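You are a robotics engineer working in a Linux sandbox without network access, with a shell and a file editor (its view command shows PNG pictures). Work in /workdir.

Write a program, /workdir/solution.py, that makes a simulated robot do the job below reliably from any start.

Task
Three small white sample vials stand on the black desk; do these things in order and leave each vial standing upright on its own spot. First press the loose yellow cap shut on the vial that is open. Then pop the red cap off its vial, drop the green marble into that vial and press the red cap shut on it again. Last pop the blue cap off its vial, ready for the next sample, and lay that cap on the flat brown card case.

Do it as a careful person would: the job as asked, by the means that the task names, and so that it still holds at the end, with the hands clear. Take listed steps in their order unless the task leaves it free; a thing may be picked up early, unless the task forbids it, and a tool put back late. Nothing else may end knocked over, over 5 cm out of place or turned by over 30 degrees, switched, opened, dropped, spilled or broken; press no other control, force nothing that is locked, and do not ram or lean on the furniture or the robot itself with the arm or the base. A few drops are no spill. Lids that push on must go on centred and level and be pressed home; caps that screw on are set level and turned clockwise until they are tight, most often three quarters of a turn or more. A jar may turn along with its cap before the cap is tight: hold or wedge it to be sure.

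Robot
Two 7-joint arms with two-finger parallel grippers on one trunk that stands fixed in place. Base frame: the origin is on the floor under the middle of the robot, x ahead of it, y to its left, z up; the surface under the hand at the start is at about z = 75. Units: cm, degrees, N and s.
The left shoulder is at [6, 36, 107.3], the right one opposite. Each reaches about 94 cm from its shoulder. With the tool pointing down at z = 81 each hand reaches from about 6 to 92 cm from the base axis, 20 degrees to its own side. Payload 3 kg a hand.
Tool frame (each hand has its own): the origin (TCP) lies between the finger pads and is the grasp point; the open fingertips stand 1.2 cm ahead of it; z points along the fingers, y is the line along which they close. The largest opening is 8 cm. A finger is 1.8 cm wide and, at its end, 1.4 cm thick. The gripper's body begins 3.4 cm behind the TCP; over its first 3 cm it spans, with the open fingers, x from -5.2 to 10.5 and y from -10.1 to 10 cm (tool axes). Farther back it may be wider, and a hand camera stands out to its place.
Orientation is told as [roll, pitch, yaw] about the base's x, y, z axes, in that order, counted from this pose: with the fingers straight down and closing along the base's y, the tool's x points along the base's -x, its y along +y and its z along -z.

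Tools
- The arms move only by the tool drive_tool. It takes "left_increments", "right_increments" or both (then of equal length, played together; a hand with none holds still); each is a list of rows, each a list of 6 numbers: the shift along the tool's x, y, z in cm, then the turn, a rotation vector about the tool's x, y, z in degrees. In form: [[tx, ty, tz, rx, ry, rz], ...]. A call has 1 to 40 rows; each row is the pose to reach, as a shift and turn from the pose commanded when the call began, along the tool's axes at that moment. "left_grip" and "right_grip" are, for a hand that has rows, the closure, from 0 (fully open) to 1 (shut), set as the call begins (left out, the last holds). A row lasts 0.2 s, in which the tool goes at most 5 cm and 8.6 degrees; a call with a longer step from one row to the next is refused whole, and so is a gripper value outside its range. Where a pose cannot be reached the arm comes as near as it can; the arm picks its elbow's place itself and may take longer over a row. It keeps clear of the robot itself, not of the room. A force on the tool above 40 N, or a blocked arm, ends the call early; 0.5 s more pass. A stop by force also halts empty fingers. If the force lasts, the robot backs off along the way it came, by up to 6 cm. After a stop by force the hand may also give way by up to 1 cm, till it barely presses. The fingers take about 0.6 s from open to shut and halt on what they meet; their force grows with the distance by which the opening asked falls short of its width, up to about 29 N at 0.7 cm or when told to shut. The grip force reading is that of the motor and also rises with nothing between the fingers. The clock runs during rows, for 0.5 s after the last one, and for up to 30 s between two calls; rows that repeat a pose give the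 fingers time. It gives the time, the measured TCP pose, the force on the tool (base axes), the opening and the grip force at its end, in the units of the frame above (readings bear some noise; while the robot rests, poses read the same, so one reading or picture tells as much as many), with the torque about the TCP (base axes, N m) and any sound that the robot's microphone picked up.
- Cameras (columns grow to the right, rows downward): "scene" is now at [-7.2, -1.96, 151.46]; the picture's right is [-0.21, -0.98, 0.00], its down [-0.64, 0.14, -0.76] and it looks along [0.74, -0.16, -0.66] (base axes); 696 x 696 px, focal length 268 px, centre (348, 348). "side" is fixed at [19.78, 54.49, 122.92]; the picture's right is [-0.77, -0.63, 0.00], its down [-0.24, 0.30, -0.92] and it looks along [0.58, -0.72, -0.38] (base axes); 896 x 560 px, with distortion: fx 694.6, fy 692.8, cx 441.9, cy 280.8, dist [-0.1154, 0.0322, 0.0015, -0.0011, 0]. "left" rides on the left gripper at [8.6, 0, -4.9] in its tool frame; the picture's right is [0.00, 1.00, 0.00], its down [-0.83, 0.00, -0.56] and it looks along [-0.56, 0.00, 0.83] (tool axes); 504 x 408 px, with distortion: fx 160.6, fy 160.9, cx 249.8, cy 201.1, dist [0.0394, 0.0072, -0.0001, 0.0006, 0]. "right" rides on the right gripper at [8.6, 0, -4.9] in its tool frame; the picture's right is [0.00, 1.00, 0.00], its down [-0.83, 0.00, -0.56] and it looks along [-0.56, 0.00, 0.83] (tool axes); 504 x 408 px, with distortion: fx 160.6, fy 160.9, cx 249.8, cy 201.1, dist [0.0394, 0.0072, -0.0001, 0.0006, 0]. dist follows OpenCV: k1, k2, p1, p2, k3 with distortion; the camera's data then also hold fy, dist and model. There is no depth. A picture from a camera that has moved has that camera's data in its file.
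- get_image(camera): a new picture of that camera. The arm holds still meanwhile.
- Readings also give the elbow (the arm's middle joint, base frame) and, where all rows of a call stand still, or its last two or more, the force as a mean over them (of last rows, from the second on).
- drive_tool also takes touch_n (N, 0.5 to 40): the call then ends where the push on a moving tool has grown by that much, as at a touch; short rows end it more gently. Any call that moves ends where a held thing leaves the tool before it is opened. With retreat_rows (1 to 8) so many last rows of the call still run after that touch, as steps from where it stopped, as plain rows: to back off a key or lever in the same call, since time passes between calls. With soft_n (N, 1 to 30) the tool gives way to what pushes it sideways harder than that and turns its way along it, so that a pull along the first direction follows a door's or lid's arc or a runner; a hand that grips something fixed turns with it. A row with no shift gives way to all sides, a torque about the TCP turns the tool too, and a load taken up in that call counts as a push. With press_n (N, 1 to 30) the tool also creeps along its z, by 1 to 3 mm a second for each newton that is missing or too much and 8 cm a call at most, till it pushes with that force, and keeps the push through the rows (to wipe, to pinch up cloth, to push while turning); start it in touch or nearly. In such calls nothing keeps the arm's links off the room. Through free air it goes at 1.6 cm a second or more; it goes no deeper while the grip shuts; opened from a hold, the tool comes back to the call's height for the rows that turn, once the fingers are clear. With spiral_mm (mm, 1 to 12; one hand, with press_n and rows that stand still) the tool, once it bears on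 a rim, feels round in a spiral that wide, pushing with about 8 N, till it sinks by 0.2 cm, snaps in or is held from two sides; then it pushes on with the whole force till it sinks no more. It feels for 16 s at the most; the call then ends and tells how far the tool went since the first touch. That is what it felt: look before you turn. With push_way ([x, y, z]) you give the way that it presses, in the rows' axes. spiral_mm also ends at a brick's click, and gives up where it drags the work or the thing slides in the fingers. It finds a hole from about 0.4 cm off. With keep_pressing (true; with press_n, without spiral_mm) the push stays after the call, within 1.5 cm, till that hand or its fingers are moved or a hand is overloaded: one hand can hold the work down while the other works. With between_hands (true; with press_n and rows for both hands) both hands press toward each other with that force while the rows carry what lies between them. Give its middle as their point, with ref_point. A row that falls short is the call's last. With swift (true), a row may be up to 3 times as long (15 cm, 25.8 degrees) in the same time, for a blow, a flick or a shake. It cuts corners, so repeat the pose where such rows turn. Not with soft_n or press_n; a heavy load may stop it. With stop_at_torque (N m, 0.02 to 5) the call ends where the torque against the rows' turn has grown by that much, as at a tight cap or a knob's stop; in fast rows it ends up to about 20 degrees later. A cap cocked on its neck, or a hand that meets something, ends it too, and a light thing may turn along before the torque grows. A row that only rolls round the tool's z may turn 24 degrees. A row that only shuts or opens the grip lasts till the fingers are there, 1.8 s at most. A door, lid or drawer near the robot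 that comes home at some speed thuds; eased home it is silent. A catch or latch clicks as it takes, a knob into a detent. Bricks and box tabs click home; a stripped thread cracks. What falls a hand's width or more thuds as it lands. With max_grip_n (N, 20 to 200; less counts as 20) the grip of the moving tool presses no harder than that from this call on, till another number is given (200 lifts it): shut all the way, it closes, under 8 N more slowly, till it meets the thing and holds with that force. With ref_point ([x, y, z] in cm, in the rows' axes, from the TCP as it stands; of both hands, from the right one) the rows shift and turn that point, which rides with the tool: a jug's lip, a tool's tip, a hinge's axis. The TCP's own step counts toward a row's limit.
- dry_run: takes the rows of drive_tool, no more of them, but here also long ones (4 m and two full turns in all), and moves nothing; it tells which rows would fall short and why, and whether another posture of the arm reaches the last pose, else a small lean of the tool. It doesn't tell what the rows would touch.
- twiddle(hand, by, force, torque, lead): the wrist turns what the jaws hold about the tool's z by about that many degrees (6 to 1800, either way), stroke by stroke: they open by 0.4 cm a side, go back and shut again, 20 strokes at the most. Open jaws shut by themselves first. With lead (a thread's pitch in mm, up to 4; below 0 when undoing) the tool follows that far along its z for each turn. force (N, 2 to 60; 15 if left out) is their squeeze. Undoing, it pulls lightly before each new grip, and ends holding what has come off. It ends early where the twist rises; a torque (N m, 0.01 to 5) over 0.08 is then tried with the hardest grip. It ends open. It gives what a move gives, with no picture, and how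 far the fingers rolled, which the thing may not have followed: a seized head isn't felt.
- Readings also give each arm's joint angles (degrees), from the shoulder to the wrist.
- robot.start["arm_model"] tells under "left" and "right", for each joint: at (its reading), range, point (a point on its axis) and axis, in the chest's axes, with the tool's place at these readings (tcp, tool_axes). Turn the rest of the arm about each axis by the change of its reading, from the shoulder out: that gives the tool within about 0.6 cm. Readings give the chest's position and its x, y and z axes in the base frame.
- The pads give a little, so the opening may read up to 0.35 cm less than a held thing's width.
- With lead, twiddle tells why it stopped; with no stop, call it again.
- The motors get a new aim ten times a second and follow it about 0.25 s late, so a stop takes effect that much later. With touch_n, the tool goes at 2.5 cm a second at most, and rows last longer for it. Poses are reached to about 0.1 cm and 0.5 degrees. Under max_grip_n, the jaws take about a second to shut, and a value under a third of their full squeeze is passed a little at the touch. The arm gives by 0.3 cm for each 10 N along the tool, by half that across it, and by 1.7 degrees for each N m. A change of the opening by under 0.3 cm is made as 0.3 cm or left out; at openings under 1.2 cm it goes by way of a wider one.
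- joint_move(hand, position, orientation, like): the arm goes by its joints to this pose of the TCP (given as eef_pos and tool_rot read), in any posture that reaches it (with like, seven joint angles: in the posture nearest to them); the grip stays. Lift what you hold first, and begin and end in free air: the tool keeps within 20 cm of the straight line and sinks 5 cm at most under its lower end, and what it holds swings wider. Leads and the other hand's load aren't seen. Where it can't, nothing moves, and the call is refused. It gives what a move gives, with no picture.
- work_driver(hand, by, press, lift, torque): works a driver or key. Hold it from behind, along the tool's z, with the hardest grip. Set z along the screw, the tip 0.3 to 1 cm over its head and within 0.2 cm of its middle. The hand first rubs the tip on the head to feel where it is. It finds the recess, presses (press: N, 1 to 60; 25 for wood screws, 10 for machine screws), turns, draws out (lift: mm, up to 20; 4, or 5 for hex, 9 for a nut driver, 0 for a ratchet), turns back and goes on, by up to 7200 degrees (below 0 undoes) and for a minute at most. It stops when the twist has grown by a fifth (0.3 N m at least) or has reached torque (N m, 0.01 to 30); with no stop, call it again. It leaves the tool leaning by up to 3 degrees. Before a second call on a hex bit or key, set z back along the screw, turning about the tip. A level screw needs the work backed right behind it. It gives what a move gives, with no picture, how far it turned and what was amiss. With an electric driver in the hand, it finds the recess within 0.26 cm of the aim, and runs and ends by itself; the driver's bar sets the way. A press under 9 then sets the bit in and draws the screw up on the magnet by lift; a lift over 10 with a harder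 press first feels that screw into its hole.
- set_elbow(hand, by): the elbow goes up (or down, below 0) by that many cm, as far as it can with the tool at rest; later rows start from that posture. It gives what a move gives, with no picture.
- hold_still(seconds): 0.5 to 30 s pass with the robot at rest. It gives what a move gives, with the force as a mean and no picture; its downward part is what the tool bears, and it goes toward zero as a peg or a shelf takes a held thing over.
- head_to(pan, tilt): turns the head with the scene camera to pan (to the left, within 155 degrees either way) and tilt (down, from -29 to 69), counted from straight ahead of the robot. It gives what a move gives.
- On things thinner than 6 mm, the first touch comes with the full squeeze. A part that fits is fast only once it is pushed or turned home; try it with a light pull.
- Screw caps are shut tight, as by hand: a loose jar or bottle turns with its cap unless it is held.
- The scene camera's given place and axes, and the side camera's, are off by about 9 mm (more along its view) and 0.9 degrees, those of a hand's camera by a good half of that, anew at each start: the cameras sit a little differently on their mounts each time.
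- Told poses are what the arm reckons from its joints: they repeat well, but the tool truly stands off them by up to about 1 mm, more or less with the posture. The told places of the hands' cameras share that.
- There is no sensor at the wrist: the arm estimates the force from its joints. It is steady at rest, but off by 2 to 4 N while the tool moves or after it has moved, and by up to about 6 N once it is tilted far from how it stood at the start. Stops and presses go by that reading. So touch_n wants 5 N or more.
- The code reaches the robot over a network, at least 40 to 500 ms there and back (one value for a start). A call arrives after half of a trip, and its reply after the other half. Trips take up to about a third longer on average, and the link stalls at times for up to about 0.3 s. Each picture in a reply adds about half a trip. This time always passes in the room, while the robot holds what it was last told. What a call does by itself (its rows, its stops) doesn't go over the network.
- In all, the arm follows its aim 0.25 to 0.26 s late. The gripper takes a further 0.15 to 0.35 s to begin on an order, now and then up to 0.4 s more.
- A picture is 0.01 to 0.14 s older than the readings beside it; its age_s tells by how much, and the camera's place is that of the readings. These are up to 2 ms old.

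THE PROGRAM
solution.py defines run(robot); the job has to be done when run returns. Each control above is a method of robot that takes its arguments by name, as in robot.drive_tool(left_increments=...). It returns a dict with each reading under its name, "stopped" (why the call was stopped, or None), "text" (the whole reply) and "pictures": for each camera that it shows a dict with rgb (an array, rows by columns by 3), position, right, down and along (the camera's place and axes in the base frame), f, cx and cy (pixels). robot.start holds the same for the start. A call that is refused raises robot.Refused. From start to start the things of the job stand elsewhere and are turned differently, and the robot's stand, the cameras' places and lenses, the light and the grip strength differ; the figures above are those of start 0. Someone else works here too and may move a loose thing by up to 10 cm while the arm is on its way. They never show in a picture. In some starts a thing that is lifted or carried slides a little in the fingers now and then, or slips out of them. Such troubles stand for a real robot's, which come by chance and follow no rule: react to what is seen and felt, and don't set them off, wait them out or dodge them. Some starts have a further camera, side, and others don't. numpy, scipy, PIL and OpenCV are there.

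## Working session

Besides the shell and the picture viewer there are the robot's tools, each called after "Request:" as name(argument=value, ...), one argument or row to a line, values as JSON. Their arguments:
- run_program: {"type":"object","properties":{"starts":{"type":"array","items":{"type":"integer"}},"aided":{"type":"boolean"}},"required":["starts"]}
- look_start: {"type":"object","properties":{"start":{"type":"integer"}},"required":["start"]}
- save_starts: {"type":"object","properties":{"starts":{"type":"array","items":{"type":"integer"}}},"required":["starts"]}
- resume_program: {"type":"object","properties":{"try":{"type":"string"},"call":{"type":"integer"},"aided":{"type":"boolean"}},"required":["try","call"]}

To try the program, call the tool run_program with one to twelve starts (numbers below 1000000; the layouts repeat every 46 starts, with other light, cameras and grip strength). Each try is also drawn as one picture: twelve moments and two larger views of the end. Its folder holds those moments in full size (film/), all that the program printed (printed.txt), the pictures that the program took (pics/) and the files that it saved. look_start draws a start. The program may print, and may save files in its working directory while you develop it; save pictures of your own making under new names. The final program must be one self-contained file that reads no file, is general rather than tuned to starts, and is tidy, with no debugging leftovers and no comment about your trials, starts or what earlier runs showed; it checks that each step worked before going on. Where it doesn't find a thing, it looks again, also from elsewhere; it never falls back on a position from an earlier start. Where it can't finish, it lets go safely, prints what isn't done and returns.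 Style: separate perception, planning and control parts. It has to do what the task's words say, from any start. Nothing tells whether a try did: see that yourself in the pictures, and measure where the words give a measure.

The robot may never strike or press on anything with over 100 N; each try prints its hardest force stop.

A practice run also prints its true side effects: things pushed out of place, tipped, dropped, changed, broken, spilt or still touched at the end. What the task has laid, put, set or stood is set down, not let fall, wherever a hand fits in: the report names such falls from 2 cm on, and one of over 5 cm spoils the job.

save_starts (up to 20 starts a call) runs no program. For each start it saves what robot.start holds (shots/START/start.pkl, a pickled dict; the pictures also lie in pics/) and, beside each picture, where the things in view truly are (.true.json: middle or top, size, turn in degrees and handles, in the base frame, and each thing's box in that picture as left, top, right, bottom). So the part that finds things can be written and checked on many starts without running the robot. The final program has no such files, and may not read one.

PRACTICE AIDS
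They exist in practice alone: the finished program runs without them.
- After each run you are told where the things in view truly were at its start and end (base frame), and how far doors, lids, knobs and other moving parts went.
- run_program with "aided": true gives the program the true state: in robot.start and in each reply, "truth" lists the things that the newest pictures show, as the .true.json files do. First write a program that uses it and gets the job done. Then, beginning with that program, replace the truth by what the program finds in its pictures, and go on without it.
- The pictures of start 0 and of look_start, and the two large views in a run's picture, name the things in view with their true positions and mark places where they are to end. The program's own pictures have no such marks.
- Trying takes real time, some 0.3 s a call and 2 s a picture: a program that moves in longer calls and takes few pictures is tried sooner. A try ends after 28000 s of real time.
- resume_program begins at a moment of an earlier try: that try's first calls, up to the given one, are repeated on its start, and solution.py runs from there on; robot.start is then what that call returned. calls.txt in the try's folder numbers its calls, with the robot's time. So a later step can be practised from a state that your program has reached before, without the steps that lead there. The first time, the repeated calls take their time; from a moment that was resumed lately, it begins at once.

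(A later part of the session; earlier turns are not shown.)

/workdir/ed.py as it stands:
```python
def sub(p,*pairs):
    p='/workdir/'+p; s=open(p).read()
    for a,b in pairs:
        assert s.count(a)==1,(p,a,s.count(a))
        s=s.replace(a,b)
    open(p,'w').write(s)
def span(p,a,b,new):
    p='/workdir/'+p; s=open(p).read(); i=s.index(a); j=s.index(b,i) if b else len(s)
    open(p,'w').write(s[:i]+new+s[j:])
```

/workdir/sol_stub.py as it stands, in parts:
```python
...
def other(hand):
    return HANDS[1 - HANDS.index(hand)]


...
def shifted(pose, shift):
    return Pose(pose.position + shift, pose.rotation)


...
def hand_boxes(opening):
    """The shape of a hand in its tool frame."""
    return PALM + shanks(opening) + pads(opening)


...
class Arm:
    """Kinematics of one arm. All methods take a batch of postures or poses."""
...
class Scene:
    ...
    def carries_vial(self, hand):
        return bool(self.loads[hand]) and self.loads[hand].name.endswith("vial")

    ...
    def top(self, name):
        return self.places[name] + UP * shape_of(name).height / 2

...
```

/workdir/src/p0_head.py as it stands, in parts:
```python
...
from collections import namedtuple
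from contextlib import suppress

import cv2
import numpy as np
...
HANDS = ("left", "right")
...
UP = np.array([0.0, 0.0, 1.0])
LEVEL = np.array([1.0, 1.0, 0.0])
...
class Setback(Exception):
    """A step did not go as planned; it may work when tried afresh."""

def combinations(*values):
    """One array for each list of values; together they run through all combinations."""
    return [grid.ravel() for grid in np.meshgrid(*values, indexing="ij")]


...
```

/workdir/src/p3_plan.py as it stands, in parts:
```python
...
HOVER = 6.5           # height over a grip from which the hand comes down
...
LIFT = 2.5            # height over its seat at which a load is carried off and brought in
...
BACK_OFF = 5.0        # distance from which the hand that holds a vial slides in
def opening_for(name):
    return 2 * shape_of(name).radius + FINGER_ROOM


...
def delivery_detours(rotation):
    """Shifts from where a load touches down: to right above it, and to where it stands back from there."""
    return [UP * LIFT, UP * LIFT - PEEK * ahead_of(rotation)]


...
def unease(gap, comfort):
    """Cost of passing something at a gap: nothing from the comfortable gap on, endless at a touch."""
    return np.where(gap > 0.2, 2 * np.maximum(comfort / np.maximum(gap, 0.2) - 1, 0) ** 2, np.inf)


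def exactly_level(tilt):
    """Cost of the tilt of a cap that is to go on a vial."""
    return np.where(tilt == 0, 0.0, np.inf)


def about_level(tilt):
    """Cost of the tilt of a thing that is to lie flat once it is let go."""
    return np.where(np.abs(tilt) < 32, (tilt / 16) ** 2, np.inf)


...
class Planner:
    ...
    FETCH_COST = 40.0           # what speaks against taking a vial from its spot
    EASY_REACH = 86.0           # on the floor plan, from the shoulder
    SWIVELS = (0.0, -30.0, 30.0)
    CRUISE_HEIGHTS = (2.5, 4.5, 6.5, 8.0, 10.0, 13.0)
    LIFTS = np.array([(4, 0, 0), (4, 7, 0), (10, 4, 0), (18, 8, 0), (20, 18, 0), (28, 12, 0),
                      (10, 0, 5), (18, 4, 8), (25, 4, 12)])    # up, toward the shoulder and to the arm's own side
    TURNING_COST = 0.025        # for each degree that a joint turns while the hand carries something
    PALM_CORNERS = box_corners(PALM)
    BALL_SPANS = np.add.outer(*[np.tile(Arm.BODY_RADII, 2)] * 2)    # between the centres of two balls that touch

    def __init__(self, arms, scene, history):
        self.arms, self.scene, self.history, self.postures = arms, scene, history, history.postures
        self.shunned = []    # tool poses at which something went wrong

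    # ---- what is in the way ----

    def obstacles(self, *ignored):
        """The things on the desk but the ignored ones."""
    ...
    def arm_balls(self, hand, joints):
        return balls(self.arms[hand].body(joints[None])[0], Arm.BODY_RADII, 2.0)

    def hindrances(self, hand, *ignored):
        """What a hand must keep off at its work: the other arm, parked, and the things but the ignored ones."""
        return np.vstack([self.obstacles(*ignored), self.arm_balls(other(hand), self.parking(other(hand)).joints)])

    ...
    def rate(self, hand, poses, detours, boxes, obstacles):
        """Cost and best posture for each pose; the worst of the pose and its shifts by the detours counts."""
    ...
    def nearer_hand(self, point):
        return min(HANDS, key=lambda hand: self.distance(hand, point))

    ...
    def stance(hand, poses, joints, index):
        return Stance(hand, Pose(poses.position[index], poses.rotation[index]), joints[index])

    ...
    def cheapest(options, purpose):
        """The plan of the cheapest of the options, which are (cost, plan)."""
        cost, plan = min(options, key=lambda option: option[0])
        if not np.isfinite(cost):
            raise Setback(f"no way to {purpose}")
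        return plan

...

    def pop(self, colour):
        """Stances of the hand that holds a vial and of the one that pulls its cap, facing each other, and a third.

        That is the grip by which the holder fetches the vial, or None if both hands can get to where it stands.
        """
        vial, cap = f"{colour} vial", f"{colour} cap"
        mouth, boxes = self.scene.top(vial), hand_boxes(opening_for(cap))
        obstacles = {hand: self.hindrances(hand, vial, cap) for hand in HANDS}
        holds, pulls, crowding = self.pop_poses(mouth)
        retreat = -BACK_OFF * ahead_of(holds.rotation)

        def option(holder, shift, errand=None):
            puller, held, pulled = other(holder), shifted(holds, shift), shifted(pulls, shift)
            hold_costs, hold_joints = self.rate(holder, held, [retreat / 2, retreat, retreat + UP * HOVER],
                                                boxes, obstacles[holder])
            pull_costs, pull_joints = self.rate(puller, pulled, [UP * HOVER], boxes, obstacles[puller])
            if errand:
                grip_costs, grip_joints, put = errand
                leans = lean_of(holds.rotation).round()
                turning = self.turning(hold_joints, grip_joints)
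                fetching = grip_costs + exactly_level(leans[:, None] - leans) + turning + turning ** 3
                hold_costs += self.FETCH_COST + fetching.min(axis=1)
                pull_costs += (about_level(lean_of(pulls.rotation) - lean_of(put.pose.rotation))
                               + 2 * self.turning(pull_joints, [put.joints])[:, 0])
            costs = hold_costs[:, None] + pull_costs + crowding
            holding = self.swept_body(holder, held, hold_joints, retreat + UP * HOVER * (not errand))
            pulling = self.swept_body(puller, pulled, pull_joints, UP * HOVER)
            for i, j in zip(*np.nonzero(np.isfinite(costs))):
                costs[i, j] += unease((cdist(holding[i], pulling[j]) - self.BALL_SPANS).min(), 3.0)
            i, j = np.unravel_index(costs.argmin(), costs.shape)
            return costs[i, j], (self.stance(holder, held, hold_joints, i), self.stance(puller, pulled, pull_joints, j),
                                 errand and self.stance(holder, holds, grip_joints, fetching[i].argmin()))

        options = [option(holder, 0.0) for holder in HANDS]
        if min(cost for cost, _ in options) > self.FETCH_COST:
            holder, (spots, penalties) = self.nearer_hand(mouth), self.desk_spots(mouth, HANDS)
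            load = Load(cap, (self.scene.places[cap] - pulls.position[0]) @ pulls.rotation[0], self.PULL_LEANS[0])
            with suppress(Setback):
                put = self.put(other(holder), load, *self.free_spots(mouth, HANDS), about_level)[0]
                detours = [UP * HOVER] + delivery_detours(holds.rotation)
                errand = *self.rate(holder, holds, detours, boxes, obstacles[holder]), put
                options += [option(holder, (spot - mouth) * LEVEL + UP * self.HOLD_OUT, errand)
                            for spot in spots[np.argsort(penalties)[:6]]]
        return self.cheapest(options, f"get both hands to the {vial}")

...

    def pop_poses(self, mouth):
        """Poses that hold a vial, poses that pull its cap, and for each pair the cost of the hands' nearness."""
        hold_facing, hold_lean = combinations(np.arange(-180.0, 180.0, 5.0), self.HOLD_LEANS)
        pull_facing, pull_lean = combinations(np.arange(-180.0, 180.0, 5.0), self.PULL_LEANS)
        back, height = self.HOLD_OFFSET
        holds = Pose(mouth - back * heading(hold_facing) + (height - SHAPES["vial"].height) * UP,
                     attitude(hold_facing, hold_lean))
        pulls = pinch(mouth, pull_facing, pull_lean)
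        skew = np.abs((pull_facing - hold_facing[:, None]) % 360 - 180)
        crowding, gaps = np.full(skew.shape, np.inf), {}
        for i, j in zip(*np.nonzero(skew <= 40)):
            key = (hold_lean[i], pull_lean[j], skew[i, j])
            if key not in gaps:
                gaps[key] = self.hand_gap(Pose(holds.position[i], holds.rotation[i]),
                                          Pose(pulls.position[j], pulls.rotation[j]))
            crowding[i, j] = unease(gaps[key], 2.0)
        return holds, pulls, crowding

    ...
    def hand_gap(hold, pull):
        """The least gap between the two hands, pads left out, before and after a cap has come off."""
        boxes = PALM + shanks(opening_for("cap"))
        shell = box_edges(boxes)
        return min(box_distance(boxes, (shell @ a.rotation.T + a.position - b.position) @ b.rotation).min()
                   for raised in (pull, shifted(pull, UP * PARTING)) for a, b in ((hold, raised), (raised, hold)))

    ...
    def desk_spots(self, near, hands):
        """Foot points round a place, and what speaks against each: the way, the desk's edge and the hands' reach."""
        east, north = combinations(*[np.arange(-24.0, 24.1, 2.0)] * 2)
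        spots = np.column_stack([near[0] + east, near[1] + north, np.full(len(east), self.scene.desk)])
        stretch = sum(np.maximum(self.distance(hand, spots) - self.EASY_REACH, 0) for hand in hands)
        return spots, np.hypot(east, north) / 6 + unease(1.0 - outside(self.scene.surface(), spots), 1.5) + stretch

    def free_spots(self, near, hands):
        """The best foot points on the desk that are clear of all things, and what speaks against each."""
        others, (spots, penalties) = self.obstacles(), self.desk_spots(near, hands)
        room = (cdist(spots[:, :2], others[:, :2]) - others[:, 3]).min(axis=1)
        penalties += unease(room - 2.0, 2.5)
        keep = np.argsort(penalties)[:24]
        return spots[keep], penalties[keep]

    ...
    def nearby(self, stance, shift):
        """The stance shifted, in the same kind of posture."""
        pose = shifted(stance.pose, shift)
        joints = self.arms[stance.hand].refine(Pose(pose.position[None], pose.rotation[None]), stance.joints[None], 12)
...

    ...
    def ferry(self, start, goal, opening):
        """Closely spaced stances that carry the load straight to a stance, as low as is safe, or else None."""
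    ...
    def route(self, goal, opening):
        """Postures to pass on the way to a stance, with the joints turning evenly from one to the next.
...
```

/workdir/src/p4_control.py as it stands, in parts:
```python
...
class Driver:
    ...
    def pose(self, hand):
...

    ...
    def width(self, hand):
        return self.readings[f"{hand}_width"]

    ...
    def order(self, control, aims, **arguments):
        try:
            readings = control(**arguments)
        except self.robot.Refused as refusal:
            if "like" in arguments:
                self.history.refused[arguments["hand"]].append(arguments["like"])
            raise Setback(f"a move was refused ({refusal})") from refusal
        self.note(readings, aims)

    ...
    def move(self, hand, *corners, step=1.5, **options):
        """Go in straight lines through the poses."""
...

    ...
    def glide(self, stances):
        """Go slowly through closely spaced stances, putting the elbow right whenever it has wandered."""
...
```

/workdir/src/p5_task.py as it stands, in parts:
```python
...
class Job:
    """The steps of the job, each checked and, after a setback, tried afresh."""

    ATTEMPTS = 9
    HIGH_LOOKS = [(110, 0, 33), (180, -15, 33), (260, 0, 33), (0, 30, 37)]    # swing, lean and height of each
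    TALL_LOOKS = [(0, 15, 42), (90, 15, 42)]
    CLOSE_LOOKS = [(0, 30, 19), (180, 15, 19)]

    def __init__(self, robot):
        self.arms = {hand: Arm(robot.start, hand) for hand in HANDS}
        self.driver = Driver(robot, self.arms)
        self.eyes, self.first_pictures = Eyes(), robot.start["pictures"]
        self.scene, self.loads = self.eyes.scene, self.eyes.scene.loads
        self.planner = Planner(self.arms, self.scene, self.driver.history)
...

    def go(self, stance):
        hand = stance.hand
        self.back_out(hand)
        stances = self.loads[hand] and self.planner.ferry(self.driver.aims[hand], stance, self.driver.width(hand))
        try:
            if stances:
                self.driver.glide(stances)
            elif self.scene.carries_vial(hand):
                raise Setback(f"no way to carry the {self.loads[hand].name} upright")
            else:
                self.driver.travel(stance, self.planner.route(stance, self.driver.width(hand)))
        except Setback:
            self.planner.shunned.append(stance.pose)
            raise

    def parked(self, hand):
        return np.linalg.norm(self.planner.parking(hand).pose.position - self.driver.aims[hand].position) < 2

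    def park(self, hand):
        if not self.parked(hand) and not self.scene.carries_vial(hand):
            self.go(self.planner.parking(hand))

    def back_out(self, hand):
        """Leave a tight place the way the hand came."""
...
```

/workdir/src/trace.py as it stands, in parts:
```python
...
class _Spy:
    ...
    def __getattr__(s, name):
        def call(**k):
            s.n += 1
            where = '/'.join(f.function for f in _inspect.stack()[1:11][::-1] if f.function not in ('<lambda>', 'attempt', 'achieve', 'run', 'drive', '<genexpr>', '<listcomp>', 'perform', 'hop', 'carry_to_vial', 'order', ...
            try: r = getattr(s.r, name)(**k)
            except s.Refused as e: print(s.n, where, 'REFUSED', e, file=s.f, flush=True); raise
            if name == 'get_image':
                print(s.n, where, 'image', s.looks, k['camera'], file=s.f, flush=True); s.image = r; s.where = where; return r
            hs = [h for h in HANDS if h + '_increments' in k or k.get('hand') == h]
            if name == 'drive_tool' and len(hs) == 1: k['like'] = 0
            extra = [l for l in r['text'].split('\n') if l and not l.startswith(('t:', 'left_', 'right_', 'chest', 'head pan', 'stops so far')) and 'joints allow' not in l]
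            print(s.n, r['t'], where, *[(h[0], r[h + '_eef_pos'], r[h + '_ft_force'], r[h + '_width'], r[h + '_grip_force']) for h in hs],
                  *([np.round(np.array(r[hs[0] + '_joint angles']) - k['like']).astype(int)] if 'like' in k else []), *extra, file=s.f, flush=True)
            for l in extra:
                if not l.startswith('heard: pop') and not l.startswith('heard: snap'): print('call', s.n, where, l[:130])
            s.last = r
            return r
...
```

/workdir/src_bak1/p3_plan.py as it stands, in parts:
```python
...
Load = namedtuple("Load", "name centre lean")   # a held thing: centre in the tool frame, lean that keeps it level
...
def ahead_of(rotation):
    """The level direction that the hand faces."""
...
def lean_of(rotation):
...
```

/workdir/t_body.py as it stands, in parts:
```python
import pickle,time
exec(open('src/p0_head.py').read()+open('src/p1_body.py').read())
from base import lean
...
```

Request:
run_program(
  starts=[35,39,32,0],
  aided=true,
)

```text
start 35: the program ran to its end; ended at 480 s after 279 calls; force stops 0; side effects: none; picture: runs/026_start35/film.png
truly, at the start (base frame, cm): sample vial middle [53.0, 36.0, 77.0], turned -90.0 degrees; sample vial middle [46.0, 55.0, 77.0], turned -90.0 degrees; marble middle [62.7, 70.0, 75.8], turned -175.0 degrees; sample top [46.0, 55.0, 75.4], turned -90.0 degrees; sample vial middle [46.5, 44.0, 77.0], turned -90.0 degrees; card case middle [49.3, 67.9, 75.6], turned -142.0 degrees; tablet wake button middle [59.1, 5.4, 94.9], slid to -0.0 (shut 0.0, open 0.3); sample vial lid middle [46.0, 55.0, 79.5], turned -90.0 degrees; sample vial lid middle [46.5, 44.0, 79.5], turned -90.0 degrees; tablet middle [54.4, 11.5, 85.1],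 turned -76.0 degrees; sample vial lid middle [59.0, 42.0, 75.4], turned -90.0 degrees; monitor middle [78.0, 42.4, 98.2], turned -92.0 degrees; skate helmet middle [35.0, 86.5, 81.7], turned -90.0 degrees; computer backup button middle [72.0, 78.8, 92.2], slid to -0.0 (shut 0.0, open 0.3); monitor power button middle [71.7, 33.6, 76.5], slid to -0.0 (shut 0.0, open 0.3)
truly, at the end (base frame, cm): sample vial middle [52.9, 36.1, 77.0], turned -90.0 degrees; sample vial middle [45.8, 55.1, 77.0], turned -89.0 degrees; marble middle [45.7, 55.1, 76.2], turned -151.0 degrees; sample top [45.8, 55.1, 75.4], turned -89.0 degrees; sample vial middle [46.5, 44.0, 77.0], turned -89.0 degrees; card case middle [49.3, 67.9, 75.6], turned -142.0 degrees; sample vial lid middle [45.8, 55.1, 79.5], turned -147.0 degrees; sample vial lid middle [49.3, 68.0, 76.6], turned 156.0 degrees; skate helmet middle [35.0, 86.5, 81.7], turned -90.0 degrees; tablet wake button middle [59.1, 5.4, 94.9], slid to -0.0 (shut 0.0, open 0.3); sample vial lid middle [52.9, 36.1, 79.5], turned -108.0 degrees; computer backup button middle [72.0, 78.8, 92.2], slid to -0.0 (shut 0.0, open 0.3)
truly, parts that move: tablet wake button slides from 0 (shut) to 3 (open) mm: -0 at the start, -0 to -0 on the way, -0 at the end; computer backup button slides from 0 (shut) to 3 (open) mm: -0 at the start, -0 to -0 on the way, -0 at the end; monitor power button slides from 0 (shut) to 3 (open) mm: -0 at the start, -0 to -0 on the way, -0 at the end; computer power button slides from 0 (shut) to 3 (open) mm: -0 at the start, -0 to -0 on the way, -0 at the end
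faults set()
Setback: a move was refused (it found no way there; nothing moved).
The job is done.
pick l(-59,33); put l(-78,33); h7; put r(-7,48); pop l(-155,52) r(15,70) l(-145,52); h8; h4; put r(-7,48); pop l(-155,52) r(15,70) l(-145,52); h8; h6; put r(-7,51); h4; pick l(61,48); put l(92,48); h7; pick l(-109,24); put l(-136,24); h8; pop r(35,58) l(-130,64); put l(114,48); put l(114,48); h6
calls 279 robot time 479.8 cpu 90

start 39: the program ran to its end; ended at 498 s after 283 calls; force stops 0; side effects: none; picture: runs/026_start39/film.png
truly, at the start (base frame, cm): sample vial middle [48.0, 31.0, 77.0], turned -90.0 degrees; sample vial middle [41.0, 50.0, 77.0], turned -90.0 degrees; marble middle [38.2, 57.7, 75.8], turned 96.0 degrees; sample top [41.0, 50.0, 75.4], turned -90.0 degrees; sample vial middle [41.5, 39.0, 77.0], turned -90.0 degrees; card case middle [48.6, 52.9, 75.6], turned -25.0 degrees; tablet wake button middle [54.1, 0.4, 94.9], slid to -0.0 (shut 0.0, open 0.3); tablet middle [49.4, 6.5, 85.1], turned -76.0 degrees; sample vial lid middle [41.0, 50.0, 79.5], turned -90.0 degrees; sample vial lid middle [41.5, 39.0, 79.5], turned -90.0 degrees; monitor middle [73.0, 37.4, 98.2], turned -92.0 degrees; sample vial lid middle [54.0, 37.0, 75.4], turned -90.0 degrees; computer backup button middle [67.0, 73.8, 92.2], slid to -0.0 (shut 0.0, open 0.3); monitor power button middle [66.7, 28.6, 76.5], slid to -0.0 (shut 0.0, open 0.3); computer power button middle [63.0, 84.8, 92.3], slid to -0.0 (shut 0.0, open 0.3); skate helmet middle [30.0, 81.5, 81.7], turned -90.0 degrees
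truly, at the end (base frame, cm): sample vial middle [47.9, 31.0, 77.0], turned -90.0 degrees; sample vial middle [40.8, 49.8, 77.0], turned -91.0 degrees; marble middle [40.8, 49.8, 76.2], turned 60.0 degrees; sample top [40.8, 49.8, 75.4], turned -91.0 degrees; sample vial middle [41.5, 39.1, 77.0], turned -87.0 degrees; card case middle [48.6, 52.9, 75.6], turned -25.0 degrees; sample vial lid middle [40.8, 49.8, 79.5], turned -135.0 degrees; sample vial lid middle [48.5, 51.3, 76.6], turned -128.0 degrees; tablet wake button middle [54.1, 0.4, 94.9], slid to -0.0 (shut 0.0, open 0.3); computer backup button middle [67.0, 73.8, 92.2], slid to -0.0 (shut 0.0, open 0.3); skate helmet middle [30.0, 81.5, 81.7], turned -90.0 degrees; monitor middle [73.0, 37.4, 98.2], turned -92.0 degrees; sample vial lid middle [47.9, 31.0, 79.5], turned -62.0 degrees
truly, parts that move: tablet wake button slides from 0 (shut) to 3 (open) mm: -0 at the start, -0 to -0 on the way, -0 at the end; computer backup button slides from 0 (shut) to 3 (open) mm: -0 at the start, -0 to -0 on the way, -0 at the end; monitor power button slides from 0 (shut) to 3 (open) mm: -0 at the start, -0 to -0 on the way, -0 at the end; computer power button slides from 0 (shut) to 3 (open) mm: -0 at the start, -0 to -0 on the way, -0 at the end
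faults set()
call 211 open_vial/stand_back/carry2/carry/ease/move stopped in row 4 (left hand): the force on the tool changed by as much as was asked (hand on the other arm); the commanded pose no
Setback: a move was cut short (stopped in row 4 (left hand): the force on the tool changed by as much as was asked (hand on the other arm); the commanded pose now lies on the row's line, as far along as the tool got).
call 223 recover/stand_back/carry2/carry/ease/move stopped in row 2 (left hand): the force on the tool changed by as much as was asked; the commanded pose now lies on the row's line
look 39 lid tilt 70
The job is done.
pick l(-161,0); put l(-133,0); h2; put r(-5,48); pop l(-85,52) r(85,70) l(-40,52); h4; h4; put r(51,48); h13; pick l(148,24); put l(124,24); h7; pick l(51,39); put l(88,39); h8; put r(-18,48); pop l(-95,52) r(90,70) l(-110,52); h8; h8; NOFERRY; h4; put r(-18,51); NOFERRY; pick l(85,-12); put l(146,-12); h6
calls 283 robot time 498.3 cpu 101

start 32: the program ran to its end; ended at 508 s after 300 calls; force stops 0; side effects: none; picture: runs/026_start32/film.png
truly, at the start (base frame, cm): sample vial middle [59.4, -8.5, 77.0], turned -135.0 degrees; sample vial middle [67.9, 9.9, 77.0], turned -135.0 degrees; marble middle [68.2, -3.7, 75.8], turned -138.0 degrees; sample top [67.9, 9.9, 75.4], turned -135.0 degrees; sample vial middle [60.5, 1.8, 77.0], turned -135.0 degrees; card case middle [86.5, 14.3, 75.6], turned -130.0 degrees; tablet wake button middle [42.1, -34.4, 94.9], slid to -0.0 (shut 0.0, open 0.3); tablet middle [43.0, -26.8, 85.1], turned -121.0 degrees; monitor middle [81.6, -21.6, 98.2], turned -137.0 degrees; monitor power button middle [71.0, -23.4, 76.5], slid to -0.0 (shut 0.0, open 0.3); sample vial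 lid middle [60.5, 1.8, 79.5], turned -135.0 degrees; sample vial lid middle [67.9, -8.5, 75.4], turned -135.0 degrees; sample vial lid middle [67.9, 9.9, 79.5], turned -135.0 degrees; skate helmet middle [82.4, 40.0, 81.7], turned -135.0 degrees; old phone middle [87.0, 38.9, 133.6], turned -120.0 degrees
truly, at the end (base frame, cm): sample vial middle [59.4, -8.4, 77.0], turned -135.0 degrees; sample vial middle [67.7, 9.9, 77.0], turned -137.0 degrees; marble middle [67.7, 9.9, 76.2], turned -114.0 degrees; sample top [67.7, 9.9, 75.4], turned -137.0 degrees; sample vial middle [60.4, 1.7, 77.0], turned -136.0 degrees; card case middle [86.5, 14.3, 75.6], turned -130.0 degrees; tablet wake button middle [42.1, -34.4, 94.9], slid to -0.0 (shut 0.0, open 0.3); tablet middle [43.0, -26.8, 85.1], turned -121.0 degrees; monitor middle [81.6, -21.6, 98.2], turned -137.0 degrees; sample vial lid middle [59.4, -8.4, 79.5], turned 89.0 degrees; monitor power button middle [71.0, -23.4, 76.5], slid to -0.0 (shut 0.0, open 0.3); sample vial lid middle [67.7, 9.9, 79.5], turned -169.0 degrees
truly, parts that move: tablet wake button slides from 0 (shut) to 3 (open) mm: -0 at the start, -0 to -0 on the way, -0 at the end; monitor power button slides from 0 (shut) to 3 (open) mm: -0 at the start, -0 to -0 on the way, -0 at the end; computer backup button slides from 0 (shut) to 3 (open) mm: -0 at the start, -0 to -0 on the way, -0 at the end; computer power button slides from 0 (shut) to 3 (open) mm: -0 at the start, -0 to -0 on the way, -0 at the end
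faults {'flip yellow'}
FAULT flip yellow
Setback: the place of the yellow cap is not known.
The job is done.
pick l(-90,46); put l(159,-33); h4; pick l(-81,39); put l(-106,39); h5; pop l(-95,58) r(75,64); put r(34,46); h6; pick l(153,0); put l(175,0); h4; pick r(121,12); put r(127,12); h6; pop l(-45,58) r(120,64); put r(50,42); h6; pick l(51,33); put l(27,42); h5
calls 300 robot time 508.3 cpu 88

start 0: the program ran to its end; ended at 470 s after 284 calls; force stops 0; side effects: none; picture: runs/026_start0/film.png
truly, at the start (base frame, cm): sample vial middle [66.5, -8.5, 77.0], turned -135.0 degrees; sample vial middle [75.0, 9.9, 77.0], turned -135.0 degrees; marble middle [89.2, 16.4, 75.8], turned 146.0 degrees; sample top [75.0, 9.9, 75.4], turned -135.0 degrees; sample vial middle [67.5, 1.8, 77.0], turned -135.0 degrees; card case middle [86.1, -0.8, 75.6], turned -106.0 degrees; tablet wake button middle [49.2, -34.4, 94.9], slid to -0.0 (shut 0.0, open 0.3); tablet middle [50.1, -26.8, 85.1], turned -121.0 degrees; sample vial lid middle [75.0, 9.9, 79.5], turned -135.0 degrees; sample vial lid middle [67.5, 1.8, 79.5], turned -135.0 degrees; monitor middle [88.7, -21.6, 98.2], turned -137.0 degrees; skate helmet middle [89.4, 40.0, 81.7], turned -135.0 degrees; monitor power button middle [78.0, -23.4, 76.5], slid to -0.0 (shut 0.0, open 0.3); sample vial lid middle [75.0, -8.5, 75.4], turned -135.0 degrees
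truly, at the end (base frame, cm): sample vial middle [66.4, -8.4, 77.0], turned -135.0 degrees; sample vial middle [75.1, 10.0, 77.0], turned -135.0 degrees; marble middle [75.1, 10.0, 76.2], turned 175.0 degrees; sample top [75.1, 10.0, 75.4], turned -135.0 degrees; sample vial middle [67.6, 1.8, 77.0], turned -135.0 degrees; card case middle [86.0, -0.8, 75.6], turned -106.0 degrees; tablet wake button middle [49.2, -34.4, 94.9], slid to -0.0 (shut 0.0, open 0.3); tablet middle [50.1, -26.8, 85.1], turned -121.0 degrees; sample vial lid middle [66.4, -8.4, 79.5], turned -168.0 degrees
truly, parts that move: tablet wake button slides from 0 (shut) to 3 (open) mm: -0 at the start, -0 to -0 on the way, -0 at the end; monitor power button slides from 0 (shut) to 3 (open) mm: -0 at the start, -0 to -0 on the way, -0 at the end; computer backup button slides from 0 (shut) to 3 (open) mm: -0 at the start, -0 to -0 on the way, -0 at the end; computer power button slides from 0 (shut) to 3 (open) mm: -0 at the start, -0 to -0 on the way, -0 at the end
faults {'flip red'}
FAULT flip red
The job is done.
pick r(-44,24); put r(-77,24); h7; pop l(-80,58) r(85,64); put r(107,33); h7; pick l(29,48); put l(57,44); h6; pick r(95,44); put r(141,-33); h4; pick l(14,39); put l(45,39); h7; pop l(-45,58) r(120,64); put r(42,51); put r(42,51); h8
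calls 284 robot time 469.5 cpu 65
```

```bash
cd /workdir && grep -n -B7 -A6 "REFUSED" runs/026_start35/trace.txt | cut -c1-200; echo; grep -n -B14 -A14 "hand on the other arm" runs/026_start39/trace.txt | cut -c1-230; head -5 runs/023_start32/calls.txt; wc -l runs/023_start32/calls.txt; cat runs/023_start32/solution.py | tail -20; cat runs/021_start32/printed.txt
```

```text
103-84 144.2 open_vial/hold_out/go/glide ('l', [48.5, 50.22, 84.25], [0.3, 1.2, 0.2], 2.28, 30.9) [-23  35   1 106   6  90   6]
104-85 146.8 open_vial/hold_out/go/glide ('l', [51.04, 43.45, 85.19], [1.0, 0.6, -2.1], 2.28, 30.6) [-18  35   5 105   7  92   9]
105-86 148.3 open_vial/hold_out/grip ('r', [43.63, -31.0, 109.3], [-0.8, -0.8, -1.9], 4.6, 0.1) [  10  -31   -2  146   -1   65 -179]
106-87 150.0 open_vial/hold_out/go/travel ('r', [36.7, -31.89, 113.27], [-0.5, -0.4, -1.4], 4.6, 0.1) [ 2  0 -1  0 -1  0  1]
107-88 152.3 open_vial/hold_out/go/travel ('r', [47.88, -24.24, 116.27], [-1.1, -1.3, -0.4], 4.6, 0.0) [0 0 0 0 0 0 0]
108-89 153.9 open_vial/hold_out/go/travel ('r', [55.62, -5.61, 116.05], [0.6, -2.3, 1.3], 4.6, 0.0) [-2  0  2  0  0  0  0]
109-90 155.4 open_vial/hold_out/go/travel ('r', [53.9, 17.51, 111.64], [1.7, -3.4, 0.4], 4.6, 0.1) [ 1  0 -1  0  1  0  0]
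110:91 open_vial/hold_out/go/travel REFUSED it found no way there; nothing moved
111-92 157.3 recover/park/go/travel ('r', [48.57, 11.33, 123.39], [1.7, -0.8, 0.5], 4.6, 0.1) [-1  0  2  0  0  0  0]
112-93 158.8 recover/park/go/travel ('r', [41.83, 4.0, 131.69], [0.8, -3.3, -1.5], 4.6, 0.0) [1 0 0 0 0 0 0]
113-94 161.1 recover/park/go/travel ('r', [47.85, -16.45, 118.96], [0.9, -1.8, 0.1], 4.6, 0.0) [ 1  0 -1  0  0  0  0]
114-95 162.6 recover/park/go/travel ('r', [43.66, -31.0, 109.32], [3.1, 0.5, -0.4], 4.6, 0.2) [ 1  0 -1  0  0  0  0]
115-96 165.7 recover/stand_back/carry2/carry/go/glide ('l', [50.34, 48.96, 80.28], [2.3, -1.4, -1.3], 2.28, 31.1) [-21  41   2 102   6  89   6]
116-97 168.6 recover/stand_back/carry2/carry/go/glide ('l', [49.32, 57.49, 80.23], [0.9, -0.1, -0.7], 2.28, 31.1) [-27  45  -2  95   6  92   3]

235-197 349.4 open_vial/hold_out/go/travel ('r', [32.22, 22.07, 114.34], [-0.2, -0.5, 0.8], 4.64, 0.0) [-11   0  11   0   0   0   0]
236-198 350.9 open_vial/hold_out/go/travel ('r', [36.56, 31.65, 106.33], [0.8, -0.3, 0.6], 4.64, 0.1) [-1  0  1  0  0  0  0]
237-199 352.4 open_vial/hold_out/go/travel ('r', [39.72, 38.42, 94.33], [1.3, 0.0, 0.8], 4.64, 0.0) [-1  0  2  0 -1 -1  0]
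238-200 356.0 open_vial/hold_out/ease/move ('r', [39.65, 38.39, 87.83], [0.4, -1.4, 1.6], 4.64, 0.1) [ 62  51   3  81 125  30  38]
239-201 359.1 open_vial/hold_out/ease/move ('l', [39.69, 39.58, 85.18], [1.4, 1.2, -0.8], 2.2, 30.2) [-23   9  -3 149  49  65  20]
240-202 360.5 open_vial/clasp/grip ('r', [39.63, 38.4, 87.84], [-0.2, -1.2, 1.7], 2.41, 30.2) [ 62  51   3  81 125  30  39]
241-203 361.4 open_vial/pull2/pull_until_pop/strain ('l', [39.7, 39.6, 85.17], [0.6, -0.1, 4.1], 2.2, 30.3) ('r', [39.63, 38.39, 87.82], [0.7, 0.6, -2.0], 2.41, 29.9)
242-204 362.2 open_vial/pull2/pull_until_pop/strain ('l', [39.73, 39.61, 85.16], [-0.9, -0.6, 10.0], 2.2, 30.1) ('r', [39.66, 38.41, 87.82], [1.2, 0.8, -8.8], 2.41, 29.8)
243-205 363.1 open_vial/pull2/pull_until_pop/strain ('l', [39.72, 39.59, 84.7], [0.8, 1.0, 0.6], 2.2, 29.9) ('r', [39.68, 38.41, 88.41], [0.3, 0.0, 0.9], 2.41, 30.3) heard: pop
244-206 364.1 open_vial/pull2/pull_until_pop/strain ('l', [39.71, 39.6, 84.71], [0.7, 1.0, 0.7], 2.2, 29.9) ('r', [39.68, 38.4, 88.45], [-0.3, 0.0, 0.8], 2.41, 29.7)
245-207 365.0 open_vial/move ('r', [39.65, 38.39, 89.31], [-0.1, -0.1, 0.4], 2.41, 30.1) [ 61  49   4  82 124  29  40]
246-208 366.4 open_vial/stand_back/carry2/carry/go/back_out/move ('l', [40.09, 44.59, 85.21], [1.3, 1.1, -0.9], 2.2, 30.3) [-26  13  -6 144  44  69  19]
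247-209 369.6 open_vial/stand_back/carry2/carry/go/glide ('l', [43.04, 42.83, 80.15], [1.3, 2.3, 1.4], 2.2, 30.2) [-22  25  -3 133  38  69  15]
248-210 371.2 open_vial/stand_back/carry2/carry/move ('l', [41.77, 39.55, 80.28], [1.4, 1.8, 1.8], 2.2, 30.0) [-21  23  -1 138  41  66  15]
249:211 372.7 open_vial/stand_back/carry2/carry/ease/move ('l', [41.87, 39.54, 79.58], [0.7, 2.4, 4.7], 2.2, 29.6) [-21  24  -1 138  41  66  15] stopped in row 4 (left hand): the force on the tool changed by as much as was asked (
250-212 374.2 recover/back_out/move ('l', [42.95, 42.85, 80.15], [1.7, -0.1, 1.6], 2.16, 29.9) [-22  25  -3 133  38  69  15]
251-213 375.2 recover/back_out/move ('r', [39.63, 38.35, 89.77], [0.1, -1.4, 0.5], 2.41, 30.1) [ 61  49   4  82 123  29  41]
252-214 377.7 recover/park/go/travel ('r', [36.6, 31.8, 101.87], [0.4, -0.2, 0.8], 2.41, 29.7) [ 1  0 -1  0  0  0  1]
253-215 379.4 recover/park/go/travel ('r', [32.15, 21.96, 109.79], [1.5, 0.6, 1.5], 2.41, 30.1) [ 0  0 -1  0  0  0  0]
254-216 381.1 recover/park/go/travel ('r', [41.7, 9.31, 113.2], [0.0, -0.5, 1.1], 2.41, 29.5) [-1  0  1  0  0  0  0]
255-217 382.9 recover/park/go/travel ('r', [45.52, -8.58, 111.53], [0.1, 0.8, -0.2], 2.41, 29.5) [0 0 0 0 0 0 0]
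256-218 384.7 recover/park/go/travel ('r', [43.64, -31.1, 109.3], [-0.7, 0.1, -0.4], 2.41, 29.6) [-1  0  0  0  0  0  0]
257-219 385.8 recover/stand_back/carry2/carry/go/glide ('l', [42.94, 42.82, 80.17], [1.8, 1.8, 1.4], 2.16, 30.3) [-22  25  -3 134  38  69  15]
258-220 387.4 recover/stand_back/carry2/carry/move ('l', [41.74, 39.58, 80.16], [1.4, 2.0, 1.2], 2.16, 30.2) [-21  23  -1 138  41  66  15]
259-221 388.9 recover/stand_back/carry2/carry/ease/move ('l', [41.74, 39.56, 78.51], [2.3, 1.7, 0.8], 2.16, 30.2) [-21  26  -1 137  41  64  14]
260-222 recover/stand_back/carry2/carry/spied/look image 38 left
261-    yellow cap [48.05 30.93 79.45] load [-0.23 -0.    0.9 ]
262-223 390.6 recover/stand_back/carry2/carry/ease/move ('l', [41.75, 39.56, 78.0], [1.3, 1.1, 1.5], 2.16, 29.6) [-21  26  -1 137  42  64  14] stopped in row 2 (left hand): the force on the tool changed by as much as was asked; th
263-224 391.4 recover/stand_back/touch_down/move ('l', [41.76, 39.57, 77.99], [0.0, 0.9, 12.0], 2.16, 30.4) [-21  27  -1 137  41  64  14]
1 2.1 s joint_move
2 3.6 s joint_move
3 4.7 s joint_move
4 6.2 s joint_move
5 7.6 s joint_move
116 runs/023_start32/calls.txt
def run(robot):
    r = robot.get_image(camera="right")
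    for t in r["truth"]:
        if "vial" in t["name"] or t["name"] == "marble":
            print(t)
    print(r["text"][:600])
Setback: a move was cut short (stopped in row 3 (right hand): the held thing left the tool; the commanded pose is now the measured one).
Setback: the red cap did not snap shut.
Setback: the red cap did not snap shut.
Setback: the red cap did not snap shut.
Setback: the red cap did not snap shut.
Setback: the red cap did not snap shut.
Setback: the red cap did not snap shut.
Setback: a move was cut short (stopped in row 5 (right hand): the held thing left the tool; the commanded pose is now the measured one).
Not done: press the red cap shut; pop the blue cap off; lay the blue cap on the card case; see that the vials stand upright.
```

```bash
cd /workdir && cat > /tmp/e.py <<'EOF'
from ed import sub, span
span('src/p3_plan.py', "    def pop(self, colour):", "    def pop_poses(self, mouth):",
'''    def pop(self, colour):
        """Stances of the hand that holds a vial and of the one that pulls its cap, facing each other, and a third.

        That is the grip by which the holder fetches the vial, or None if both hands can get to where it stands.
        """
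        vial, cap = f"{colour} vial", f"{colour} cap"
        mouth, boxes = self.scene.top(vial), hand_boxes(opening_for(cap))
        obstacles = {hand: self.hindrances(hand, vial, cap) for hand in HANDS}
        holds, pulls, crowding = self.pop_poses(mouth)
        retreat = -BACK_OFF * ahead_of(holds.rotation)

        def option(holder, shift, errand=None):
            puller, held, pulled = other(holder), shifted(holds, shift), shifted(pulls, shift)
            hold_costs, hold_joints = self.rate(holder, held, [retreat / 2, retreat, retreat + UP * HOVER],
                                                boxes, obstacles[holder])
            pull_costs, pull_joints = self.rate(puller, pulled, [UP * HOVER], boxes, obstacles[puller])
            if errand:
                grip_costs, grip_joints, put = errand
                leans, turning = lean_of(holds.rotation).round(), self.turning(hold_joints, grip_joints)
                fetching = grip_costs + exactly_level(leans[:, None] - leans) + turning + turning ** 3
                hold_costs += self.FETCH_COST + fetching.min(axis=1)
                pull_costs += (about_level(lean_of(pulls.rotation) - lean_of(put.pose.rotation))
                               + 2 * self.turning(pull_joints, [put.joints])[:, 0])
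            costs, best = hold_costs[:, None] + pull_costs + crowding, (np.inf, None)
            for i, j in zip(*np.unravel_index(np.argsort(costs, axis=None)[:300], costs.shape)):
                if costs[i, j] < best[0]:
                    plan = (self.stance(holder, held, hold_joints, i), self.stance(puller, pulled, pull_joints, j),
                            errand and self.stance(holder, holds, grip_joints, fetching[i].argmin()))
                    best = min(best, (costs[i, j] + self.nearness(*plan), plan), key=itemgetter(0))
            return best

        options = [option(holder, 0.0) for holder in HANDS]
        if min(cost for cost, _ in options) > self.FETCH_COST:
            holder, (spots, penalties) = self.nearer_hand(mouth), self.desk_spots(mouth, HANDS)
            load = Load(cap, (self.scene.places[cap] - pulls.position[0]) @ pulls.rotation[0], self.PULL_LEANS[0])
            with suppress(Setback):
                put = self.put(other(holder), load, *self.free_spots(mouth, HANDS), about_level)[0]
                detours = [UP * HOVER] + delivery_detours(holds.rotation)
                errand = *self.rate(holder, holds, detours, boxes, obstacles[holder]), put
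                options += [option(holder, (spot - mouth) * LEVEL + UP * self.HOLD_OUT, errand)
                            for spot in spots[np.argsort(penalties + unease(cdist(spots, [mouth])[:, 0], 8.0))[:8]]]
        return self.cheapest(options, f"get both hands to the {vial}")

    def nearness(self, hold, pull, fetch):
        """Cost of the two arms' nearness as they come to a vial, and as a fetched one is stood back."""
        standoff = -BACK_OFF * ahead_of(hold.pose.rotation) + UP * HOVER * (not fetch)
        holding, pulling = (np.vstack([self.arm_balls(stance.hand, stance.joints) for stance in stances])
                            for stances in ([hold, self.nearby(hold, standoff), fetch or hold],
                                            [pull, self.nearby(pull, UP * HOVER)]))
        cost = unease((cdist(holding[:, :3], pulling[:, :3]) - holding[:, 3:4] - pulling[:, 3]).min(), 3.0)
        if fetch:
            cost += unease(min(self.hand_gap(shifted(fetch.pose, UP * lift), pull.pose) for lift in (0, LIFT)), 3.0)
        return cost

''')
sub('src/p3_plan.py',
("""    BALL_SPANS = np.add.outer(*[np.tile(Arm.BODY_RADII, 2)] * 2)    # between the centres of two balls that touch
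""",""),
("min(options, key=lambda option: option[0])","min(options, key=itemgetter(0))"),
("Arm.BODY_RADII, 2.0)","Arm.BODY_RADII, 2.5)"))
sub('src/p0_head.py',
("from contextlib import suppress\n","from contextlib import suppress\nfrom operator import itemgetter\n"),
('''def combinations(''','''class Refusal(Setback):
    """The robot would not make a move."""


def combinations('''))
sub('src/p4_control.py',
('''raise Setback(f"a move was refused''','''raise Refusal(f"a move was refused'''))
span('src/p5_task.py',"    def go(self, stance):","    def parked(self, hand):",
'''    def go(self, stance):
        hand = stance.hand
        self.back_out(hand)
        stances = self.loads[hand] and self.planner.ferry(self.driver.aims[hand], stance, self.driver.width(hand))
        try:
            if stances:
                self.driver.glide(stances)
            elif self.scene.carries_vial(hand):
                raise Setback(f"no way to carry the {self.loads[hand].name} upright")
            else:
                self.travel(stance)
        except Setback:
            self.planner.shunned.append(stance.pose)
            raise

    def travel(self, stance):
        """Go through free air to a stance; where the robot refuses a move, by another way."""
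        for _ in range(self.DETOURS + 1):
            with suppress(Refusal):
                return self.driver.travel(stance, self.planner.route(stance, self.driver.width(stance.hand)))
        raise Setback(f"the robot refuses every way that was planned for the {stance.hand} hand")

''')
sub('src/p5_task.py',("    ATTEMPTS = 9\n","    ATTEMPTS = 9\n    DETOURS = 2\n"))
sub('src/trace.py',("print(s.n, where, 'REFUSED', e, file=s.f, flush=True); raise","print(s.n, where, 'REFUSED', e, np.round(k.get('like', 0)), [s.last[h + '_joint angles'] for h in HANDS], file=s.f, flush=True); print('call', s.n, where, 'REFUSED'); raise"))
EOF
PYTHONPATH=. python /tmp/e.py && time ./mocks.sh 39 35 139:49.4:6.5:0 140:49.4:6.5:0 141:49.4:6.5:0 136:54.4:11.5:0
```

```text
1 --- 39 marble [38.2 57.7 75.8] card [48.6 52.9 75.6]
1 pick l(-161,0); put l(-133,0); h2; put r(-5,48); pop l(-90,52) r(85,70) l(-105,52); h4; h4; put r(-5,51); NOFERRY; pick l(148,24); put l(124,24); h7; pick l(-106,24); put l(-44,24); h8; put r(-41,39); pop l(-130,52) r(50,64) l(-65,52); h6; h8; put r(46,48); h10; pick l(37,12); put l(52,12); h6
1 calls 287 robot time 379.8 cpu 122
1     {'self': (1.8, 'r', 330), 'tablet': (1.4, 'r', 'lay_on_card/park/go', 330), 'helmet': (5.1, 'l', 'open_vial/park/go', 152), 'monitor': (6.5, 'l', 'close_vial/go', 68)} []
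1     cap on card [-0.   0.   1.1] vial tilt 0.0 shift 0.08
1 --- 139:49.4:6.5:0 marble [51.4 26.6 75.8] card [47.3 62.3 75.6]
1 pick l(-161,0); put l(-133,0); h2; put r(-5,48); pop l(-100,58) r(85,64) l(-110,58); h4; h4; put r(-5,51); NOFERRY; pick l(102,-12); put l(148,0); h6; pick l(-106,24); put l(-164,24); h8; put r(-41,39); pop l(-130,52) r(50,64) l(-65,52); h6; h8; put r(-41,39); NOFERRY; pick l(-104,12); put l(-165,12); h6
1 calls 298 robot time 400.4 cpu 124
1     {'self': (1.9, 'r', 33), 'tablet': (2.3, 'l', 'drop_marble/go', 197), 'helmet': (4.4, 'l', 'open_vial/go', 147), 'monitor': (6.5, 'l', 'close_vial/go', 69)} []
1     cap on card [ 1.5 -0.   1.1] vial tilt 0.0 shift 0.08
1 --- 141:49.4:6.5:0 marble [50.8 56.5 75.8] card [55.8 48.2 75.6]
1 pick l(-53,39); put l(-73,39); h7; put r(9,48); pop l(-145,58) r(15,64) l(-155,58); h4; h4; put r(-5,51); h6; pick l(79,33); put l(100,33); h7; pick l(-106,24); put l(148,24); h8; put r(-41,39); pop l(-130,52) r(50,64) l(-110,52); h4; h4; put r(-41,39); NOFERRY; pick l(-44,39); put l(-4,39); h5
1 calls 296 robot time 390.4 cpu 120
1     {'self': (1.9, 'r', 39), 'tablet': (2.0, 'l', 'close_vial/go', 220), 'helmet': (11.0, 'l', 'open_vial', 153), 'monitor': (1.6, 'l', 'open_vial/go', 119)} []
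1     cap on card [-0.   0.   1.1] vial tilt 0.0 shift 0.08
1 --- 35 marble [62.7 70.  75.8] card [49.3 67.9 75.6]
1 pick l(-60,33); put l(-78,33); h7; put r(-7,48); pop l(-155,52) r(15,70) l(-145,52); h4; h4; put r(-7,51); h6; pick l(61,46); put l(91,46); h7; pick l(-109,24); put l(-137,24); h8; pop r(35,58) l(-130,64); put l(114,48); put l(114,48); h8
1 calls 248 robot time 331.2 cpu 74
1     {'self': (1.9, 'r', 119), 'tablet': (2.2, 'l', 'close_vial', 226), 'helmet': (9.6, 'l', 'open_vial/set_down', 319), 'monitor': (1.6, 'l', 'open_vial/set_down/go', 308)} []
1     cap on card [-0.  -0.   1.1] vial tilt 0.0 shift 0.08
1 --- 140:49.4:6.5:0 marble [50.3 37.3 75.8] card [53.6 52.1 75.6]
1 pick l(-173,12); put l(-145,12); h4; put r(-5,48); pop l(-145,58) r(15,64) l(-140,58); h4; h4; put r(-5,51); h6; pick l(-172,24); put l(136,33); h5; pick l(-106,24); put l(136,24); h8; put r(-41,39); pop l(-130,52) r(50,64) l(-110,52); h4; h4; put r(-41,39); NOFERRY; pick l(-44,39); put l(13,33); h5
1 calls 293 robot time 384.5 cpu 126
1     {'self': (2.6, 'r', 34), 'tablet': (2.8, 'r', 'drop_marble/park/go', 178), 'helmet': (9.3, 'l', 'open_vial', 147), 'monitor': (1.6, 'l', 'open_vial/go', 112)} []
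1     cap on card [0.  0.  1.1] vial tilt 0.0 shift 0.08
1 --- 136:54.4:11.5:0 marble [57.  34.8 75.8] card [59.6 58.6 75.6]
1 pick l(-59,33); put l(-78,33); h7; put r(-7,48); pop l(-155,52) r(15,70) l(-170,52); h8; h6; put r(-7,51); h4; pick l(-163,24); put l(139,33); h6; pick l(-109,24); put l(151,24); h8; pop r(35,58) l(-130,64); put l(89,51); put l(89,51); h6
1 calls 246 robot time 334.1 cpu 79
1     {'self': (2.9, 'r', 120), 'tablet': (1.7, 'l', 'close_vial/go', 211), 'helmet': (12.3, 'l', 'open_vial', 147), 'monitor': (1.9, 'l', 'open_vial/go', 142)} []
1     cap on card [ 0.  -0.   1.1] vial tilt 0.0 shift 0.08
real	6m12.492s
user	10m11.668s
sys	0m34.176s
```

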